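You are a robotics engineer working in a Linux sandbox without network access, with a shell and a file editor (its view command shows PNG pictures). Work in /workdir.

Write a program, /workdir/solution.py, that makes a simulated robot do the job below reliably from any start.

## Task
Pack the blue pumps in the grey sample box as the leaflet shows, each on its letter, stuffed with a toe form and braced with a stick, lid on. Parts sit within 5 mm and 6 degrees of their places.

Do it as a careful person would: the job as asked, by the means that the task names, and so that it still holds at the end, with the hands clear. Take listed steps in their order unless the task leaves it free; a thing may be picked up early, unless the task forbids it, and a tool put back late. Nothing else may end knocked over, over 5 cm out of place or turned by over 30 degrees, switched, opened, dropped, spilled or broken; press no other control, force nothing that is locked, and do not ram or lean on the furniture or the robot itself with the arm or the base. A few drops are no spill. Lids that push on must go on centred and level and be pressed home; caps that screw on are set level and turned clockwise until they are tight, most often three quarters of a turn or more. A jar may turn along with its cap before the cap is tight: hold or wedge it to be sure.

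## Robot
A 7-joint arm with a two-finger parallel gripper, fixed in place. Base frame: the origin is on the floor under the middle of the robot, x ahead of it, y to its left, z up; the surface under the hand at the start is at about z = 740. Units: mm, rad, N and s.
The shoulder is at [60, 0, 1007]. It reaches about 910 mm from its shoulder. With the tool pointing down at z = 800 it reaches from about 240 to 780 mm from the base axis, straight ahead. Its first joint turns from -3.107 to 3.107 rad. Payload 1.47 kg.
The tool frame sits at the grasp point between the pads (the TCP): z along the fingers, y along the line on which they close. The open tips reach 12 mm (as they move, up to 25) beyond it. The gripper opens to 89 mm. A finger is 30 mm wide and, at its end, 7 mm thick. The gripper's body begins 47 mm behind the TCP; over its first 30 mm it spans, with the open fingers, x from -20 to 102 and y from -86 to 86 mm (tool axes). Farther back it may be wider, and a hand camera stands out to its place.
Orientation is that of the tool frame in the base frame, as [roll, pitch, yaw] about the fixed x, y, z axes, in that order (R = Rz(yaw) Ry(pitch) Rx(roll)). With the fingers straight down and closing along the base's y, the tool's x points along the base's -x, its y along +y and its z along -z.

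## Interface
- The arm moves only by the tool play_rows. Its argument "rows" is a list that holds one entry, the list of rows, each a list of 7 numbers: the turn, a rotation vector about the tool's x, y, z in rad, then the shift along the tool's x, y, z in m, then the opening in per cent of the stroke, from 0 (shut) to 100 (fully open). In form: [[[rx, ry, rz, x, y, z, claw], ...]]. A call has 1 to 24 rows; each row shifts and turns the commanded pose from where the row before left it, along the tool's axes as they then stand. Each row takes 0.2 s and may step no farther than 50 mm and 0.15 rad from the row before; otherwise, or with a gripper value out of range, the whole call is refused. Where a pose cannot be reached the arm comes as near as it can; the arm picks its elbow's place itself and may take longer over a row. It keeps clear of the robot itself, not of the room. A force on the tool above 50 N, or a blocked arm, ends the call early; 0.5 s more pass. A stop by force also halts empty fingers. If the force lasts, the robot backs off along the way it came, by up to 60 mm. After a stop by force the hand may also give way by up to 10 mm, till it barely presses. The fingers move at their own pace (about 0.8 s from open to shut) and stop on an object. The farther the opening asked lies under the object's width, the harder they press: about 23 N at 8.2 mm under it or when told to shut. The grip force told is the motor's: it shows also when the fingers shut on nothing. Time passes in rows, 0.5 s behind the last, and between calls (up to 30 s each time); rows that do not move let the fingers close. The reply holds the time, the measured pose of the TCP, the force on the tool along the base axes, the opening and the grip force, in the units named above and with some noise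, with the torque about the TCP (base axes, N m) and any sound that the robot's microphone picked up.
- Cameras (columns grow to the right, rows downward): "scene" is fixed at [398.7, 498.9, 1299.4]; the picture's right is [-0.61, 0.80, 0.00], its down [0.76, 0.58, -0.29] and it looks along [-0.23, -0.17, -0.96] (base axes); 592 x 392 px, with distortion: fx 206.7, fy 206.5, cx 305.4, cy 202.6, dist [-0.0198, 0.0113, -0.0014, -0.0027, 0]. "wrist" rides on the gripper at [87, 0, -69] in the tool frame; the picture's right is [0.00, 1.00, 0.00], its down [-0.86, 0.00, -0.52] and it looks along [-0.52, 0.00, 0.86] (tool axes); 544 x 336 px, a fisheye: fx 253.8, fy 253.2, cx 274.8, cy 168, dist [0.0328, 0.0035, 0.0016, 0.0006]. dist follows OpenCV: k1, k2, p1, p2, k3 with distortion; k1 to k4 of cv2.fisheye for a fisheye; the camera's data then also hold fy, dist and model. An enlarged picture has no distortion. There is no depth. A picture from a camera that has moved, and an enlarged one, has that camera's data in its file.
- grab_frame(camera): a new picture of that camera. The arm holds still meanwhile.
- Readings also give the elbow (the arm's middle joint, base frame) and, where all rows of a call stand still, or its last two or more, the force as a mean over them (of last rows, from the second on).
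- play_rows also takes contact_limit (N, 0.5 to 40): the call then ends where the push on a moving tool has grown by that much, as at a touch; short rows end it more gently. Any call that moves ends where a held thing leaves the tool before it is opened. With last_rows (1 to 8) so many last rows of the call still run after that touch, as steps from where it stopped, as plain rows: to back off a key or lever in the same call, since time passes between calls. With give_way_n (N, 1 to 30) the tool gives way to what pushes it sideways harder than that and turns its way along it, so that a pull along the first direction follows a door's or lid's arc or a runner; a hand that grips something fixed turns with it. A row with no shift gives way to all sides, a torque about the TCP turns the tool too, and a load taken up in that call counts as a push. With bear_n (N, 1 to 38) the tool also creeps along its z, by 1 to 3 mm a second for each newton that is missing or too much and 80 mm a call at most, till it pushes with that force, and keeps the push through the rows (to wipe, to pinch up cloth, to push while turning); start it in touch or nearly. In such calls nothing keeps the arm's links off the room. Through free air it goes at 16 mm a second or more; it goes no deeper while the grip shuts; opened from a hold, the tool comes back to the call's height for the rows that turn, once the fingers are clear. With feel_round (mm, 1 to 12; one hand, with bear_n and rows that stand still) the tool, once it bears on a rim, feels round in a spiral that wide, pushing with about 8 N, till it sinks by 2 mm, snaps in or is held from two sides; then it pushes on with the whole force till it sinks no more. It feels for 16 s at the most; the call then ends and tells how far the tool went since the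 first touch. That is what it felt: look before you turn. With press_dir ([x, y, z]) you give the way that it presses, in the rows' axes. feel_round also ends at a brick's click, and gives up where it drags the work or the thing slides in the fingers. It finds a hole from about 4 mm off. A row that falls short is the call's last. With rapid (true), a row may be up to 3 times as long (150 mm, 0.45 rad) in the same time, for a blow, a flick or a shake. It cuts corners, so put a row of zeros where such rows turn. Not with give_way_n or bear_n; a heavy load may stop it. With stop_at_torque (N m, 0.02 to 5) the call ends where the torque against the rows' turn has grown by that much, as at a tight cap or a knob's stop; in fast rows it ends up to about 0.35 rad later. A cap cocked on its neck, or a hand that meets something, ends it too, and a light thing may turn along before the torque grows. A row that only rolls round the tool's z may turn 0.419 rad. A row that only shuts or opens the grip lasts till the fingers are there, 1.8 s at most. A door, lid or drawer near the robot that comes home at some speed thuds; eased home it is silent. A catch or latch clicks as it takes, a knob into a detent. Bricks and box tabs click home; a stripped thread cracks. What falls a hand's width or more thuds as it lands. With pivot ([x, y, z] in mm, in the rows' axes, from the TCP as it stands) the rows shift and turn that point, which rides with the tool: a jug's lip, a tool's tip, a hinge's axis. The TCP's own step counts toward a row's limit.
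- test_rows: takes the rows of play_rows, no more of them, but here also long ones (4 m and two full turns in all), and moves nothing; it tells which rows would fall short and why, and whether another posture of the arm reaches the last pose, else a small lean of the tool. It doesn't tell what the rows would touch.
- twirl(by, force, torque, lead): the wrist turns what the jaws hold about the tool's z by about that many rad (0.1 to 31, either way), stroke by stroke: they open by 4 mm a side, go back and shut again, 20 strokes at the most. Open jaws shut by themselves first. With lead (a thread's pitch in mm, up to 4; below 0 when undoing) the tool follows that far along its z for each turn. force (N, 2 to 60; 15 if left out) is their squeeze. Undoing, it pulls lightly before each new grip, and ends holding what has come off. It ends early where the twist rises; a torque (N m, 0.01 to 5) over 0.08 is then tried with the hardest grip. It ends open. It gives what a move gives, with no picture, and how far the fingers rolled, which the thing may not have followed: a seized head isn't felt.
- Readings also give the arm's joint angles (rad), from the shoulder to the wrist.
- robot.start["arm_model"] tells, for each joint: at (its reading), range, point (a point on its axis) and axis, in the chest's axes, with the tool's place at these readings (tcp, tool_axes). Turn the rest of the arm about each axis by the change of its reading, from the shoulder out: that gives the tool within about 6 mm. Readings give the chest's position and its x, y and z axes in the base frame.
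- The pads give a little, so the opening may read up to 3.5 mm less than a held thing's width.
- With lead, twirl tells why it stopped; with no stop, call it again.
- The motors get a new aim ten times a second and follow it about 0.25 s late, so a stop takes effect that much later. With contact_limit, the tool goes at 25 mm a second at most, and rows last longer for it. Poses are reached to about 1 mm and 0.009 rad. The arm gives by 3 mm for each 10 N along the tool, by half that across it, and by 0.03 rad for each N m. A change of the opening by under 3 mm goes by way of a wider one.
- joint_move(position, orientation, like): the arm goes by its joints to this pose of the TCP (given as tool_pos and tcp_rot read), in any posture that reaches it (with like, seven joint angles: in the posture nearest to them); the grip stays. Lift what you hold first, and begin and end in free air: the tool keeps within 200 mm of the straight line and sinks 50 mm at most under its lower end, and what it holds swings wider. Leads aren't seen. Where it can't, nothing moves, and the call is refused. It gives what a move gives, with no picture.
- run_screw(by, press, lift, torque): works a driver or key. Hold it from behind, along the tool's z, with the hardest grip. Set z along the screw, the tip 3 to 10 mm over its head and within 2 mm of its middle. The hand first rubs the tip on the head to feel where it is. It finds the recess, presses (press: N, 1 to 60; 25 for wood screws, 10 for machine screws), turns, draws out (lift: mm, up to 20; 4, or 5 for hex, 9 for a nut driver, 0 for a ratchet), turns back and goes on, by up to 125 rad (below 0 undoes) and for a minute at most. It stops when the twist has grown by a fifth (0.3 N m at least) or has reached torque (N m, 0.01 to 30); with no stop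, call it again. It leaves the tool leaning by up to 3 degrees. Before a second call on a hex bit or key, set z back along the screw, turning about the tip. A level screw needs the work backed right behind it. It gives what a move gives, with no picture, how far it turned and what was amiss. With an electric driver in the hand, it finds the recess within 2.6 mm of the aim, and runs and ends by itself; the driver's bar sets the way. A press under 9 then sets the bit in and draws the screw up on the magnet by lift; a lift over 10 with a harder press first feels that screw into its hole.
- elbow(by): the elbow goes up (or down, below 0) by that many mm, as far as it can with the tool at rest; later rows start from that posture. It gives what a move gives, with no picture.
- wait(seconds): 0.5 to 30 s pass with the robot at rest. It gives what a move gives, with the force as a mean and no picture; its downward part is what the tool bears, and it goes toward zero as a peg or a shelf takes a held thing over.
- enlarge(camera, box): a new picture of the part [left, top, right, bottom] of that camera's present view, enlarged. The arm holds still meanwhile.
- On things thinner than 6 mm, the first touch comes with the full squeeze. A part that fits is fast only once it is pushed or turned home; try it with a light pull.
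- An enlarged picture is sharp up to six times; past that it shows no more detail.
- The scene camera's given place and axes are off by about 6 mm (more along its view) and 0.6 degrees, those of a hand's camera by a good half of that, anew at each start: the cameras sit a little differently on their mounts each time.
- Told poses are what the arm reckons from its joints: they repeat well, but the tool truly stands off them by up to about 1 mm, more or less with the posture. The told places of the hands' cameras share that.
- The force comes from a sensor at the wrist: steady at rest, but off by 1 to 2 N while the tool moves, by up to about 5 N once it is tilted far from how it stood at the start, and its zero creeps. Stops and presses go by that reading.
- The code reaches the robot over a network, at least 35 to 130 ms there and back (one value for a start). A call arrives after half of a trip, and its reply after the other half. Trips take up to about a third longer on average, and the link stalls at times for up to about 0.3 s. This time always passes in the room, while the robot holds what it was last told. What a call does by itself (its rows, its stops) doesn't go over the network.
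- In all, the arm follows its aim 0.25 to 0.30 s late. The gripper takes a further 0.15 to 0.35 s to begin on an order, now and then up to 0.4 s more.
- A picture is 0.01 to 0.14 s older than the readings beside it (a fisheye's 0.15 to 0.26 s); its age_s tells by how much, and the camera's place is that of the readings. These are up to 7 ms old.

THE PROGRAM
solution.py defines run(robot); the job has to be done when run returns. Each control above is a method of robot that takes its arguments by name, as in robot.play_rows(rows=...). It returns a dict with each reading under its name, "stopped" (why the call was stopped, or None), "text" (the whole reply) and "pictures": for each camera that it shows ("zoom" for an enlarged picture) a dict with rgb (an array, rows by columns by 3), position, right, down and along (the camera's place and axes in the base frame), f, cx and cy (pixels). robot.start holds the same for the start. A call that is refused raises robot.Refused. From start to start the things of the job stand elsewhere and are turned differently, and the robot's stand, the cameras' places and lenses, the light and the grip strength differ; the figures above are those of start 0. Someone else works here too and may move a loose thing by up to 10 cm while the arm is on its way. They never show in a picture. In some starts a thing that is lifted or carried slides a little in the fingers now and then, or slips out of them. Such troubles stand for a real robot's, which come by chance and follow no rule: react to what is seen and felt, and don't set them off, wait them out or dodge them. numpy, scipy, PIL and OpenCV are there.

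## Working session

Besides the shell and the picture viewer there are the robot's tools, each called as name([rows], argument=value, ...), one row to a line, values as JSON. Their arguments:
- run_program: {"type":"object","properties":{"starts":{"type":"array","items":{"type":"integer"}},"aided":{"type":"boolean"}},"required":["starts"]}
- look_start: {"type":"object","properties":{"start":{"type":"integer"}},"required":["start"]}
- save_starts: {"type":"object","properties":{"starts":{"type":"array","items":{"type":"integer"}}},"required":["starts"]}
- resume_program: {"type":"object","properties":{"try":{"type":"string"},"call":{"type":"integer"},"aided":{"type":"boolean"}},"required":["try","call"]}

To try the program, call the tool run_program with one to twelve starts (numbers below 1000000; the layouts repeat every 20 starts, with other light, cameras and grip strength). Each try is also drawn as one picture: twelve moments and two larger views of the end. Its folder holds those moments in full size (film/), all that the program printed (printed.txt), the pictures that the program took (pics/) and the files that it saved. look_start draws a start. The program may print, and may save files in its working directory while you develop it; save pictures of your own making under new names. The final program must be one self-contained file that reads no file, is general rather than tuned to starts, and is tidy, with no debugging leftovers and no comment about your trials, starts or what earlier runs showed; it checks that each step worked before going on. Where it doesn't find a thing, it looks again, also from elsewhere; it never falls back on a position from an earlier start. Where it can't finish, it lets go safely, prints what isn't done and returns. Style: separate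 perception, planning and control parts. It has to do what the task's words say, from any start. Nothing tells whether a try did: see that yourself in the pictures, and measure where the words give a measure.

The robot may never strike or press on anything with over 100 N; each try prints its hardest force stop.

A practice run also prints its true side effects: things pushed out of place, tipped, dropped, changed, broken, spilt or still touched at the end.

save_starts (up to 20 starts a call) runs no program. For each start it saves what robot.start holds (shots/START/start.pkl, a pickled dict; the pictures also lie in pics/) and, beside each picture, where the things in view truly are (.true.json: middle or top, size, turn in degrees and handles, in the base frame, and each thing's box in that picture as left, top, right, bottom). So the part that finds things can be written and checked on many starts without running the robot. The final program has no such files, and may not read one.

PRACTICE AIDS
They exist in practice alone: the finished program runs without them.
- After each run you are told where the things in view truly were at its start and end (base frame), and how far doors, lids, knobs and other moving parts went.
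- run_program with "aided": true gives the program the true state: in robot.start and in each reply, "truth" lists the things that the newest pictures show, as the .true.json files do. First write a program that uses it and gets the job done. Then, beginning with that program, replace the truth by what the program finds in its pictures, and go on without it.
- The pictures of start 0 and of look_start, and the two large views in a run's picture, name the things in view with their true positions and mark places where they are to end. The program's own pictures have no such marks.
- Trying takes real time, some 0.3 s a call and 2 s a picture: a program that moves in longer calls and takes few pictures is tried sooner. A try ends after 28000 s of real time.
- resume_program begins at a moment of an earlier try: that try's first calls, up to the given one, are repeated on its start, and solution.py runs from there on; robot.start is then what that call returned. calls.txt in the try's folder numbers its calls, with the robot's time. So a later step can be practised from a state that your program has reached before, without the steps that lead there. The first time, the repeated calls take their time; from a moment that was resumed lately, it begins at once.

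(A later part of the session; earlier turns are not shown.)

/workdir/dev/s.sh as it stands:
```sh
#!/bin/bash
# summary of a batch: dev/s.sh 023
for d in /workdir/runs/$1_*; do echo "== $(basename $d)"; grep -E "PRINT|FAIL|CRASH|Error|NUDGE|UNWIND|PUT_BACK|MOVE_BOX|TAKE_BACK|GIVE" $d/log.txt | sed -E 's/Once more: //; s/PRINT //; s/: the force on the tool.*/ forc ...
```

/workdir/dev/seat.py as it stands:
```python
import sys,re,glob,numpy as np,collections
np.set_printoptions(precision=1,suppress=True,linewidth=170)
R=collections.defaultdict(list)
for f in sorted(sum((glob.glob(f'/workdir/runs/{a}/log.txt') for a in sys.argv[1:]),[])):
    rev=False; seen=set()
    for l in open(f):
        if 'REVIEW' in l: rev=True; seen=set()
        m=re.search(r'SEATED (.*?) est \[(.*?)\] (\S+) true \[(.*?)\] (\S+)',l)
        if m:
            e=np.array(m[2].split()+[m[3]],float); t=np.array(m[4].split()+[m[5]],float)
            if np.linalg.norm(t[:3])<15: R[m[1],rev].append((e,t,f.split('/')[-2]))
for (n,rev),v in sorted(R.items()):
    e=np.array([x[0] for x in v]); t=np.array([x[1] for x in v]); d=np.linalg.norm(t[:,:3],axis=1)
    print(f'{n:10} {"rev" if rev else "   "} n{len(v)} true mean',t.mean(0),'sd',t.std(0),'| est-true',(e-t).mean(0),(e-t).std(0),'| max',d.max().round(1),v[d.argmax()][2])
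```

run_program(starts=[163,161,170,171,172,173,174,175,176,177,178,179], aided=true)

```text
start 163: the program ran to its end; ended at 843 s after 390 calls; force stops 0; side effects: none; picture: runs/054_start163/film.png
truly, at the start (base frame, mm): sample box middle [524.0, 9.0, 787.0], turned -86.0 degrees; sample box lid middle [510.0, 289.0, 756.0], turned 1.0 degrees; box divider middle [355.0, 30.0, 775.0], turned -88.0 degrees; left blue pump middle [470.0, -307.0, 781.0], turned 179.0 degrees; pulp toe form middle [571.0, -218.0, 755.0], turned 167.0 degrees; shoe stick middle [662.0, -293.0, 759.0], turned 169.0 degrees; right blue pump middle [368.0, -325.0, 781.0], turned -179.0 degrees; pulp toe form middle [558.0, -347.0, 755.0], turned 169.0 degrees; shoe stick middle [703.0, -300.0, 759.0], turned 169.0 degrees; drying sachet middle [557.0, -421.0, 748.0], turned -83.0 degrees; leaflet middle [722.0, 0.0, 963.0], turned -90.0 degrees; stick rest middle [682.0, -296.0, 750.0], turned -101.0 degrees
truly, at the end (base frame, mm): sample box middle [524.0, 10.0, 787.0], turned -86.0 degrees; sample box lid middle [524.0, 12.0, 820.0], turned -86.0 degrees; leaflet middle [722.0, 0.0, 963.0], turned -90.0 degrees; stick rest middle [682.0, -296.0, 750.0], turned -101.0 degrees
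truly, parts that move: pink shoebox right inner wall turns from 90 (shut) to 0 (open) degrees: 0 at the start, 0 to 0 on the way, 0 at the end; pink shoebox right wall top turns from 90 (shut) to 0 (open) degrees: 0 at the start, 0 to 0 on the way, 0 at the end; pink shoebox right outer wall turns from 90 (shut) to 0 (open) degrees: -0 at the start, -0 to -0 on the way, -0 at the end

start 161: the program ran to its end; ended at 818 s after 391 calls; force stops 0; side effects: none; picture: runs/054_start161/film.png
truly, at the start (base frame, mm): sample box middle [522.0, -7.0, 787.0], turned -90.0 degrees; sample box lid middle [501.0, 333.0, 756.0], turned 3.0 degrees; box divider middle [360.0, 45.0, 775.0], turned -93.0 degrees; left blue pump middle [468.0, -314.0, 781.0], turned 180.0 degrees; pulp toe form middle [559.0, -215.0, 755.0], turned -179.0 degrees; shoe stick middle [634.0, -359.0, 759.0], turned -166.0 degrees; right blue pump middle [364.0, -326.0, 781.0], turned 177.0 degrees; pulp toe form middle [556.0, -334.0, 755.0], turned -180.0 degrees; shoe stick middle [675.0, -349.0, 759.0], turned -166.0 degrees; drying sachet middle [547.0, -405.0, 748.0], turned -89.0 degrees; heel tip carton middle [736.0, 248.0, 752.0], turned -162.0 degrees; leaflet middle [722.0, 0.0, 963.0], turned -90.0 degrees
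truly, at the end (base frame, mm): sample box middle [540.0, 44.0, 787.0], turned -95.0 degrees; sample box lid middle [445.0, 343.0, 756.0], turned 2.0 degrees; box divider middle [542.0, 66.0, 777.0], turned 86.0 degrees; left blue pump middle [584.0, 65.0, 783.0], turned 177.0 degrees; shoe stick middle [490.0, 35.0, 780.0], turned -3.0 degrees; right blue pump middle [492.0, 71.0, 783.0], turned -4.0 degrees; pulp toe form middle [581.0, 12.0, 763.0], turned 177.0 degrees; shoe stick middle [586.0, 98.0, 780.0], turned 178.0 degrees; drying sachet middle [488.0, -87.0, 800.0], turned 86.0 degrees; heel tip carton middle [568.0, -92.0, 804.0], turned 85.0 degrees; size label middle [352.0, 650.0, 815.0], turned -90.0 degrees; label feeder middle [389.0, 650.0, 777.0], turned -90.0 degrees
truly, parts that move: pink shoebox right inner wall turns from 90 (shut) to 0 (open) degrees: 0 at the start, 0 to 0 on the way, 0 at the end; pink shoebox right wall top turns from 90 (shut) to 0 (open) degrees: 0 at the start, 0 to 0 on the way, 0 at the end; pink shoebox right outer wall turns from 90 (shut) to 0 (open) degrees: -0 at the start, -0 to -0 on the way, -0 at the end

start 170: the program ran to its end; ended at 691 s after 317 calls; force stops 0; side effects: none; picture: runs/054_start170/film.png
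truly, at the start (base frame, mm): sample box middle [361.0, 354.0, 787.0], turned -46.0 degrees; sample box lid middle [152.0, 554.0, 756.0], turned 49.0 degrees; box divider middle [268.0, 236.0, 775.0], turned -44.0 degrees; left blue pump middle [553.0, 109.0, 781.0], turned -135.0 degrees; pulp toe form middle [561.0, 221.0, 755.0], turned -127.0 degrees; shoe stick middle [640.0, 240.0, 759.0], turned -140.0 degrees; right blue pump middle [481.0, 52.0, 781.0], turned -134.0 degrees; pulp toe form middle [632.0, 145.0, 755.0], turned -135.0 degrees; shoe stick middle [673.0, 267.0, 759.0], turned -140.0 degrees; drying sachet middle [747.0, 150.0, 748.0], turned -30.0 degrees; heel tip carton middle [299.0, 707.0, 752.0], turned -166.0 degrees; leaflet middle [510.0, 510.0, 963.0], turned -45.0 degrees; stick rest middle [656.0, 253.0, 750.0], turned -50.0 degrees
truly, at the end (base frame, mm): sample box middle [361.0, 354.0, 787.0], turned -46.0 degrees; sample box lid middle [362.0, 356.0, 820.0], turned -46.0 degrees; leaflet middle [510.0, 510.0, 963.0], turned -45.0 degrees; stick rest middle [656.0, 253.0, 750.0], turned -50.0 degrees
truly, parts that move: pink shoebox right inner wall turns from 90 (shut) to 0 (open) degrees: 0 at the start, 0 to 0 on the way, 0 at the end; pink shoebox right wall top turns from 90 (shut) to 0 (open) degrees: 0 at the start, 0 to 0 on the way, 0 at the end

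start 171: the program ran to its end; ended at 736 s after 341 calls; force stops 0; side effects: none; picture: runs/054_start171/film.png
truly, at the start (base frame, mm): sample box middle [414.0, 92.0, 787.0], turned -97.0 degrees; sample box lid middle [402.0, 425.0, 756.0], turned -8.0 degrees; box divider middle [250.0, 100.0, 775.0], turned -88.0 degrees; left blue pump middle [368.0, -214.0, 781.0], turned 180.0 degrees; pulp toe form middle [530.0, -140.0, 755.0], turned 175.0 degrees; shoe stick middle [612.0, -207.0, 759.0], turned -174.0 degrees; right blue pump middle [263.0, -228.0, 781.0], turned 179.0 degrees; pulp toe form middle [452.0, -177.0, 755.0], turned -165.0 degrees; shoe stick middle [654.0, -203.0, 759.0], turned -174.0 degrees; drying sachet middle [531.0, -266.0, 748.0], turned -125.0 degrees; heel tip carton middle [651.0, 378.0, 752.0], turned -166.0 degrees; leaflet middle [622.0, 100.0, 963.0], turned -90.0 degrees
truly, at the end (base frame, mm): sample box middle [414.0, 93.0, 787.0], turned -97.0 degrees; sample box lid middle [414.0, 95.0, 820.0], turned -97.0 degrees; leaflet middle [622.0, 99.0, 963.0], turned -90.0 degrees; stick rest middle [632.0, -205.0, 750.0], turned -83.0 degrees
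truly, parts that move: pink shoebox right inner wall turns from 90 (shut) to 0 (open) degrees: 0 at the start, 0 to 0 on the way, 0 at the end

start 172: the program ran to its end; ended at 694 s after 329 calls; force stops 0; side effects: none; picture: runs/054_start172/film.png
truly, at the start (base frame, mm): sample box middle [370.0, 357.0, 787.0], turned -41.0 degrees; sample box lid middle [126.0, 592.0, 756.0], turned 48.0 degrees; box divider middle [247.0, 264.0, 775.0], turned -46.0 degrees; left blue pump middle [553.0, 109.0, 781.0], turned -135.0 degrees; pulp toe form middle [572.0, 232.0, 755.0], turned -134.0 degrees; shoe stick middle [716.0, 201.0, 759.0], turned -128.0 degrees; right blue pump middle [478.0, 37.0, 781.0], turned -134.0 degrees; pulp toe form middle [632.0, 156.0, 755.0], turned -143.0 degrees; shoe stick middle [742.0, 235.0, 759.0], turned -128.0 degrees; drying sachet middle [694.0, 99.0, 748.0], turned -46.0 degrees; heel tip carton middle [332.0, 695.0, 752.0], turned -147.0 degrees; flannel middle [742.0, -97.0, 757.0], its own corners [[656.0, -161.0, 742.0], [757.0, -135.0, 742.0], [834.0, -45.0, 741.0], [714.0, -35.0, 741.0]], 23% lying open
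truly, at the end (base frame, mm): sample box middle [368.0, 358.0, 787.0], turned -41.0 degrees; sample box lid middle [366.0, 359.0, 820.0], turned -41.0 degrees; leaflet middle [510.0, 510.0, 963.0], turned -45.0 degrees; stick rest middle [729.0, 218.0, 750.0], turned -38.0 degrees
truly, parts that move: pink shoebox right inner wall turns from 90 (shut) to 0 (open) degrees: 0 at the start, 0 to 0 on the way, 0 at the end; pink shoebox right wall top turns from 90 (shut) to 0 (open) degrees: 0 at the start, 0 to 0 on the way, 0 at the end

start 173: the program ran to its end; ended at 891 s after 427 calls; force stops 0; side effects: none; picture: runs/054_start173/film.png
truly, at the start (base frame, mm): sample box middle [364.0, 359.0, 787.0], turned -49.0 degrees; sample box lid middle [120.0, 587.0, 756.0], turned 37.0 degrees; box divider middle [208.0, 290.0, 775.0], turned -43.0 degrees; left blue pump middle [553.0, 109.0, 781.0], turned -135.0 degrees; pulp toe form middle [559.0, 227.0, 755.0], turned -135.0 degrees; shoe stick middle [641.0, 233.0, 759.0], turned -137.0 degrees; right blue pump middle [469.0, 29.0, 781.0], turned -134.0 degrees; pulp toe form middle [635.0, 147.0, 755.0], turned -136.0 degrees; shoe stick middle [672.0, 262.0, 759.0], turned -137.0 degrees; drying sachet middle [695.0, 94.0, 748.0], turned -52.0 degrees; heel tip carton middle [321.0, 718.0, 752.0], turned -126.0 degrees
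truly, at the end (base frame, mm): sample box middle [359.0, 365.0, 787.0], turned -50.0 degrees; sample box lid middle [358.0, 365.0, 820.0], turned -50.0 degrees; leaflet middle [510.0, 510.0, 963.0], turned -45.0 degrees; stick rest middle [656.0, 247.0, 750.0], turned -47.0 degrees
truly, parts that move: pink shoebox right inner wall turns from 90 (shut) to 0 (open) degrees: 0 at the start, 0 to 0 on the way, 0 at the end; pink shoebox right wall top turns from 90 (shut) to 0 (open) degrees: 0 at the start, 0 to 0 on the way, 0 at the end

start 174: the program ran to its end; ended at 710 s after 343 calls; force stops 0; side effects: none; picture: runs/054_start174/film.png
truly, at the start (base frame, mm): sample box middle [348.0, 372.0, 787.0], turned -44.0 degrees; sample box lid middle [129.0, 587.0, 756.0], turned 47.0 degrees; box divider middle [247.0, 273.0, 775.0], turned -45.0 degrees; left blue pump middle [553.0, 109.0, 781.0], turned -135.0 degrees; pulp toe form middle [542.0, 247.0, 755.0], turned -123.0 degrees; shoe stick middle [679.0, 234.0, 759.0], turned -144.0 degrees; right blue pump middle [475.0, 43.0, 781.0], turned -135.0 degrees; pulp toe form middle [612.0, 173.0, 755.0], turned -140.0 degrees; shoe stick middle [713.0, 258.0, 759.0], turned -144.0 degrees; drying sachet middle [682.0, 114.0, 748.0], turned -47.0 degrees; heel tip carton middle [287.0, 743.0, 752.0], turned -118.0 degrees; leaflet middle [510.0, 510.0, 963.0], turned -45.0 degrees; stick rest middle [696.0, 246.0, 750.0], turned -54.0 degrees
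truly, at the end (base frame, mm): sample box middle [348.0, 372.0, 787.0], turned -44.0 degrees; sample box lid middle [348.0, 373.0, 820.0], turned -44.0 degrees; leaflet middle [510.0, 510.0, 963.0], turned -45.0 degrees; stick rest middle [697.0, 246.0, 750.0], turned -54.0 degrees
truly, parts that move: pink shoebox right inner wall turns from 90 (shut) to 0 (open) degrees: 0 at the start, 0 to 0 on the way, 0 at the end; pink shoebox right wall top turns from 90 (shut) to 0 (open) degrees: 0 at the start, 0 to 0 on the way, 0 at the end

start 175: the program ran to its end; ended at 660 s after 323 calls; force stops 0; side effects: none; picture: runs/054_start175/film.png
truly, at the start (base frame, mm): sample box middle [364.0, 357.0, 787.0], turned -44.0 degrees; sample box lid middle [146.0, 537.0, 756.0], turned 44.0 degrees; box divider middle [257.0, 251.0, 775.0], turned -48.0 degrees; left blue pump middle [550.0, 111.0, 781.0], turned -135.0 degrees; pulp toe form middle [560.0, 251.0, 755.0], turned -147.0 degrees; shoe stick middle [665.0, 263.0, 759.0], turned -142.0 degrees; right blue pump middle [473.0, 41.0, 781.0], turned -132.0 degrees; pulp toe form middle [638.0, 147.0, 755.0], turned -131.0 degrees; shoe stick middle [698.0, 289.0, 759.0], turned -142.0 degrees; drying sachet middle [713.0, 116.0, 748.0], turned -27.0 degrees; heel tip carton middle [297.0, 696.0, 752.0], turned -123.0 degrees; leaflet middle [510.0, 510.0, 963.0], turned -45.0 degrees
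truly, at the end (base frame, mm): sample box middle [363.0, 358.0, 787.0], turned -45.0 degrees; sample box lid middle [365.0, 358.0, 820.0], turned -45.0 degrees; leaflet middle [510.0, 510.0, 963.0], turned -45.0 degrees; stick rest middle [682.0, 276.0, 750.0], turned -52.0 degrees
truly, parts that move: pink shoebox right inner wall turns from 90 (shut) to 0 (open) degrees: 0 at the start, 0 to 0 on the way, 0 at the end; pink shoebox right wall top turns from 90 (shut) to 0 (open) degrees: 0 at the start, 0 to 0 on the way, 0 at the end

start 176: the program ran to its end; ended at 628 s after 300 calls; force stops 0; side effects: none; picture: runs/054_start176/film.png
truly, at the start (base frame, mm): sample box middle [505.0, 15.0, 787.0], turned -90.0 degrees; sample box lid middle [486.0, 314.0, 756.0], turned -6.0 degrees; box divider middle [361.0, 6.0, 775.0], turned -89.0 degrees; left blue pump middle [468.0, -314.0, 781.0], turned 180.0 degrees; pulp toe form middle [575.0, -245.0, 755.0], turned -171.0 degrees; shoe stick middle [666.0, -283.0, 759.0], turned 161.0 degrees; right blue pump middle [379.0, -314.0, 781.0], turned 180.0 degrees; pulp toe form middle [562.0, -330.0, 755.0], turned -180.0 degrees; shoe stick middle [706.0, -297.0, 759.0], turned 161.0 degrees; drying sachet middle [550.0, -403.0, 748.0], turned -69.0 degrees; heel tip carton middle [744.0, 319.0, 752.0], turned 160.0 degrees; leaflet middle [722.0, 0.0, 963.0], turned -90.0 degrees
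truly, at the end (base frame, mm): sample box middle [506.0, 17.0, 787.0], turned -90.0 degrees; sample box lid middle [506.0, 19.0, 820.0], turned -90.0 degrees; leaflet middle [722.0, 0.0, 963.0], turned -90.0 degrees; stick rest middle [685.0, -290.0, 750.0], turned -109.0 degrees
truly, parts that move: pink shoebox right inner wall turns from 90 (shut) to 0 (open) degrees: 0 at the start, 0 to 0 on the way, 0 at the end; pink shoebox right wall top turns from 90 (shut) to 0 (open) degrees: 0 at the start, 0 to 0 on the way, 0 at the end; pink shoebox right outer wall turns from 90 (shut) to 0 (open) degrees: -0 at the start, -0 to -0 on the way, -0 at the end

start 177: the program ran to its end; ended at 774 s after 364 calls; force stops 0; side effects: none; picture: runs/054_start177/film.png
truly, at the start (base frame, mm): sample box middle [373.0, 374.0, 787.0], turned -41.0 degrees; sample box lid middle [105.0, 599.0, 756.0], turned 47.0 degrees; box divider middle [275.0, 239.0, 775.0], turned -45.0 degrees; left blue pump middle [569.0, 106.0, 781.0], turned -135.0 degrees; pulp toe form middle [559.0, 252.0, 755.0], turned -148.0 degrees; shoe stick middle [684.0, 254.0, 759.0], turned -133.0 degrees; right blue pump middle [473.0, 50.0, 781.0], turned -134.0 degrees; pulp toe form middle [634.0, 197.0, 755.0], turned -118.0 degrees; shoe stick middle [713.0, 284.0, 759.0], turned -133.0 degrees; drying sachet middle [703.0, 125.0, 748.0], turned -53.0 degrees; heel tip carton middle [280.0, 738.0, 752.0], turned -107.0 degrees
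truly, at the end (base frame, mm): sample box middle [369.0, 376.0, 787.0], turned -41.0 degrees; sample box lid middle [367.0, 375.0, 820.0], turned -41.0 degrees; leaflet middle [510.0, 510.0, 963.0], turned -45.0 degrees; stick rest middle [698.0, 269.0, 750.0], turned -44.0 degrees
truly, parts that move: pink shoebox right inner wall turns from 90 (shut) to 0 (open) degrees: 0 at the start, 0 to 0 on the way, 0 at the end; pink shoebox right wall top turns from 90 (shut) to 0 (open) degrees: 0 at the start, 0 to 0 on the way, 0 at the end; pink shoebox right outer wall turns from 90 (shut) to 0 (open) degrees: -0 at the start, -0 to -0 on the way, -0 at the end

start 178: the program ran to its end; ended at 812 s after 399 calls; force stops 0; side effects: none; picture: runs/054_start178/film.png
truly, at the start (base frame, mm): sample box middle [363.0, 376.0, 787.0], turned -43.0 degrees; sample box lid middle [117.0, 581.0, 756.0], turned 48.0 degrees; box divider middle [235.0, 272.0, 775.0], turned -39.0 degrees; left blue pump middle [553.0, 109.0, 781.0], turned -135.0 degrees; pulp toe form middle [547.0, 248.0, 755.0], turned -132.0 degrees; shoe stick middle [681.0, 215.0, 759.0], turned -127.0 degrees; right blue pump middle [468.0, 38.0, 781.0], turned -137.0 degrees; pulp toe form middle [601.0, 188.0, 755.0], turned -134.0 degrees; shoe stick middle [706.0, 249.0, 759.0], turned -127.0 degrees; drying sachet middle [691.0, 94.0, 748.0], turned -61.0 degrees; heel tip carton middle [329.0, 699.0, 752.0], turned -109.0 degrees; leaflet middle [510.0, 510.0, 963.0], turned -45.0 degrees
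truly, at the end (base frame, mm): sample box middle [363.0, 376.0, 787.0], turned -43.0 degrees; sample box lid middle [364.0, 376.0, 820.0], turned -43.0 degrees; leaflet middle [510.0, 510.0, 963.0], turned -45.0 degrees; stick rest middle [693.0, 232.0, 750.0], turned -37.0 degrees
truly, parts that move: pink shoebox right inner wall turns from 90 (shut) to 0 (open) degrees: 0 at the start, 0 to 0 on the way, 0 at the end; pink shoebox right wall top turns from 90 (shut) to 0 (open) degrees: 0 at the start, 0 to 0 on the way, 0 at the end; pink shoebox right outer wall turns from 90 (shut) to 0 (open) degrees: -0 at the start, -0 to -0 on the way, -0 at the end

start 179: the program ran to its end; ended at 712 s after 325 calls; force stops 0; side effects: none; picture: runs/054_start179/film.png
truly, at the start (base frame, mm): sample box middle [523.0, -2.0, 787.0], turned -94.0 degrees; sample box lid middle [495.0, 344.0, 756.0], turned -1.0 degrees; box divider middle [355.0, -35.0, 775.0], turned -90.0 degrees; left blue pump middle [473.0, -320.0, 781.0], turned 178.0 degrees; pulp toe form middle [561.0, -253.0, 755.0], turned 178.0 degrees; shoe stick middle [625.0, -357.0, 759.0], turned 179.0 degrees; right blue pump middle [360.0, -305.0, 781.0], turned -179.0 degrees; pulp toe form middle [558.0, -356.0, 755.0], turned -176.0 degrees; shoe stick middle [667.0, -358.0, 759.0], turned 179.0 degrees; drying sachet middle [556.0, -425.0, 748.0], turned -90.0 degrees; heel tip carton middle [710.0, 298.0, 752.0], turned -154.0 degrees; leaflet middle [722.0, 0.0, 963.0], turned -90.0 degrees
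truly, at the end (base frame, mm): sample box middle [523.0, -2.0, 787.0], turned -94.0 degrees; sample box lid middle [522.0, -4.0, 820.0], turned -94.0 degrees; leaflet middle [722.0, 0.0, 963.0], turned -90.0 degrees; stick rest middle [645.0, -357.0, 750.0], turned -91.0 degrees
truly, parts that move: pink shoebox right inner wall turns from 90 (shut) to 0 (open) degrees: 0 at the start, 0 to 0 on the way, 0 at the end; pink shoebox right wall top turns from 90 (shut) to 0 (open) degrees: 0 at the start, 0 to 0 on the way, 0 at the end; pink shoebox right outer wall turns from 90 (shut) to 0 (open) degrees: -0 at the start, -0 to -0 on the way, -0 at the end
```

```bash
cd /workdir && dev/s.sh 054 130 14; python3 dev/seat.py '054*' | grep rev | sed -E 's/\| est.*\|/|/'
```

```text
== 054_start161
[633|300] the lid does not go in.
[644|310] the lid does not go in.
[651|316] #78 still box FAIL m0.26 n158 c0.16 (15.0,-3.4,0.0,2.1|t0/0) fit(9.4,-5.2,0.0,0.3|t0/0)
[656|320] the box is not where it was.
[673|329] the lid does not go in.
[674|330] PUT_BACK 
[752|360] #86 still box FAIL m0.20 n159 c0.19 (25.6,-10.4,0.0,1.4|t0/0) fit(34.7,-8.0,0.0,0.5|t0/0)
[758|364] the box is not where it was.
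[768|372] the lid does not go in.
[776|378] #92 still box FAIL m0.26 n156 c0.17 (15.6,-4.1,0.0,1.6|t0/0) fit(9.9,-6.0,0.0,-0.3|t0/0)
[783|382] the box is not where it was.
[783|382] Not done: the lid is not packed. Still out of the box: lid.
[783|382] GIVE_UP 
[783|382] PUT_BACK 
== 054_start163
[198|97] stopped in row 2: the held thing left the tool
[415|194] the stick does not go in.
[601|274] stopped in row 22: the held thing left the tool
[602|276] #68 track sachet FAIL m0.00 n143 c0.02 (-47.5,15.6,138.2,31.1|t0/0) 
[622|286] #71 find_ sachet FAIL m0.17 n108 c0.19 (-47.8,16.7,138.2,31.2|t0/0) 
[627|289] the sachet is not in the box.
[802|373] NUDGE_LID 
== 054_start170
[652|300] NUDGE_LID 
== 054_start171
[696|324] NUDGE_LID 
== 054_start172
[144|72] the right pump is not where it was.
[655|312] NUDGE_LID 
== 054_start173
[55|27] #7 still divider FAIL m0.05 n297 c0.15 (36.7,-17.1,0.0,-1.2|t0/0) fit(37.1,-14.4,0.0,-5.4|t0/0)
[55|27] the divider is not under the hand.
[61|32] the divider is not where it was.
[195|99] stopped in row 14 force
[199|101] the right pump does not sit well in the fingers.
[200|102] PUT_BACK 
[230|116] the right pump is not where it was.
[265|133] stopped in row 14 force
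[268|135] the right pump does not sit well in the fingers.
[270|136] PUT_BACK 
[300|150] the right pump is not where it was.
[355|178] UNWIND [-95 -5 139 128 4 50 -95] -> [ 12 5 6 109 0 66 -116]
[802|385] the lid does not go in.
[831|402] NUDGE_LID 
== 054_start174
[534|257] stopped in row 14: the held thing left the tool
[672|327] NUDGE_LID 
== 054_start175
[400|194] #49 still lid FAIL m0.09 n160 c0.65 (24.6,-60.6,0.0,-2.1|t0/0) fit(24.9,-56.3,0.0,-4.0|t0/0)
[400|194] the lid is not under the hand.
[410|199] the lid is not where it was.
== 054_start176
[588|283] NUDGE_LID 
== 054_start177
[168|80] stopped in row 13 force
[171|82] the right pump does not sit well in the fingers.
[173|83] PUT_BACK 
[259|124] the toe form does not sit well in the fingers.
[259|124] PUT_BACK 
[736|347] NUDGE_LID 
== 054_start178
[57|30] stopped in row 9: the held thing left the tool
[138|74] stopped in row 7: the held thing left the tool
[253|135] the toe form does not sit well in the fingers.
[253|135] PUT_BACK 
[290|153] the toe form does not sit well in the fingers.
[290|153] PUT_BACK 
[527|261] #62 still lid FAIL m0.01 n129 c0.72 (52.4,16.8,0.0,-0.2|t0/0) fit(53.3,18.0,0.0,-0.2|t0/0)
[527|261] the lid is not under the hand.
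[536|265] the lid is not where it was.
[767|375] the lid does not go in.
== 054_start179
[672|308] NUDGE_LID 
carton     rev n12 true mean [-0.4  0.6  1.   0.2] sd [0.8 1.  0.  0.6] | max 3.2 054_start170
divider    rev n12 true mean [-0.   0.5  0.  -0.1] sd [0.8 0.7 0.  0.5] | max 2.5 054_start174
left pump  rev n12 true mean [0.2 1.1 0.5 0.2] sd [0.5 0.5 0.  0.4] | max 2.0 054_start173
right pump rev n12 true mean [0.4 0.1 0.5 0.2] sd [0.9 0.6 0.  0.6] | max 2.0 054_start175
sachet     rev n12 true mean [ 0.1 -0.6  1.  -0.2] sd [0.9 0.9 0.  0.9] | max 3.0 054_start176
stick      rev n24 true mean [ 0.5 -0.3  0.   0.6] sd [0.9 0.6 0.7 2.2] | max 3.2 054_start163
toe form   rev n24 true mean [ 1.5  0.1 -0.5  0.9] sd [1.3 1.  0.  0.9] | max 4.1 054_start178
```

```bash
cd /workdir && cat runs/054_start161/printed.txt | cut -c1-220 | sed -n '1,400p' | awk -F'[][|]' '$2>430' | head -150
```

```text
(no output)
```

View /workdir/runs/054_start161/film.png

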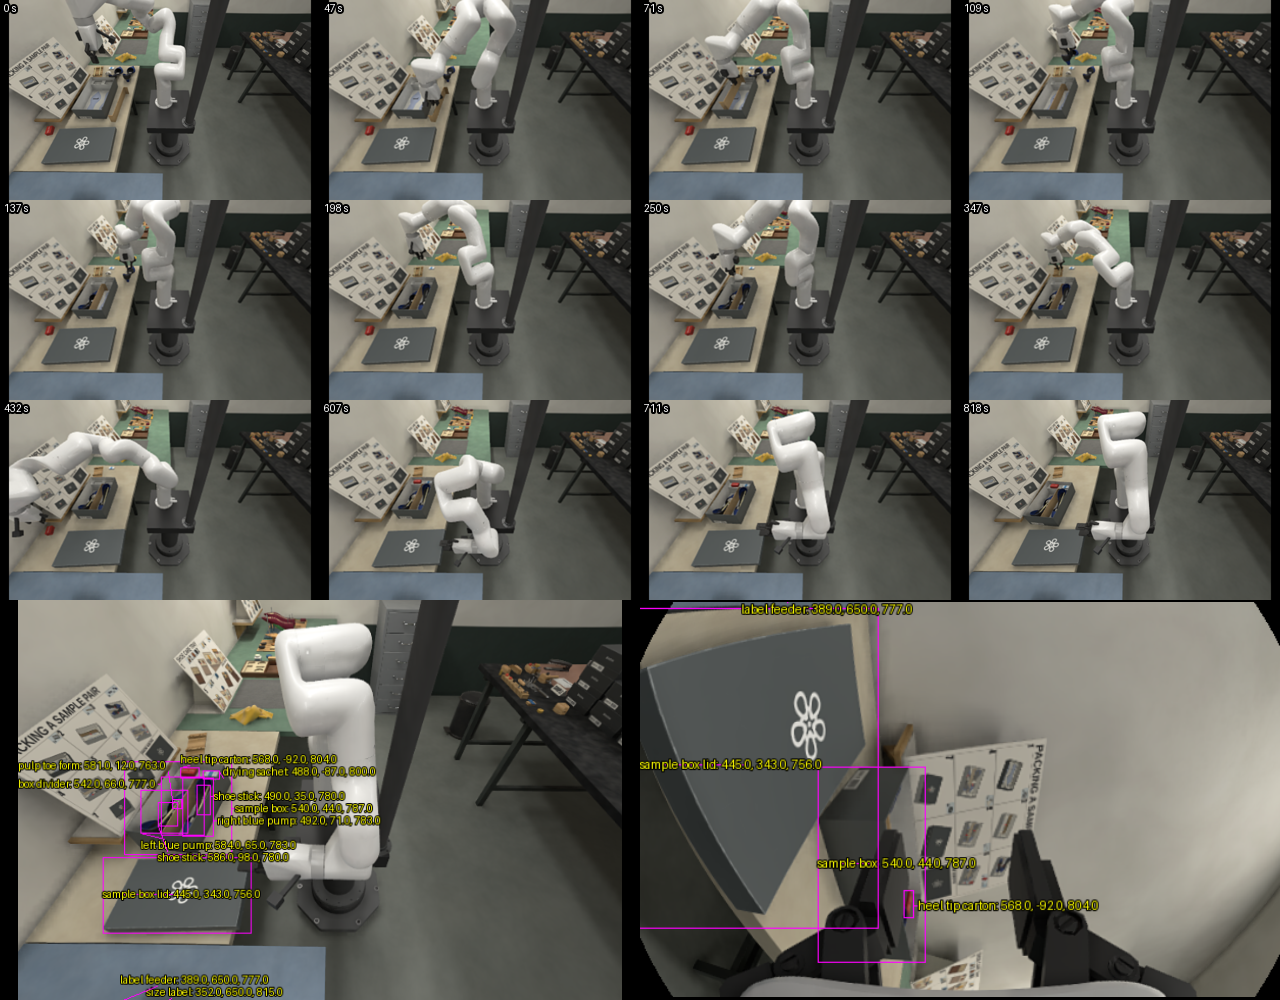

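```bash
cd /workdir && cat dev/s.sh; grep -n "" runs/054_start161/printed.txt | cut -c1-200 | tail -n 95
```

```text
#!/bin/bash
# summary of a batch: dev/s.sh 023
for d in /workdir/runs/$1_*; do echo "== $(basename $d)"; grep -E "PRINT|FAIL|CRASH|Error|NUDGE|UNWIND|PUT_BACK|MOVE_BOX|TAKE_BACK|GIVE" $d/log.txt | sed -E 's/Once more: //; s/PRINT //; s/: the force on the tool.*/ force/; s/; the comm.*//; s/  +/ /g' | cut -c1-${2:-100} | head -${3:-12}; done
```

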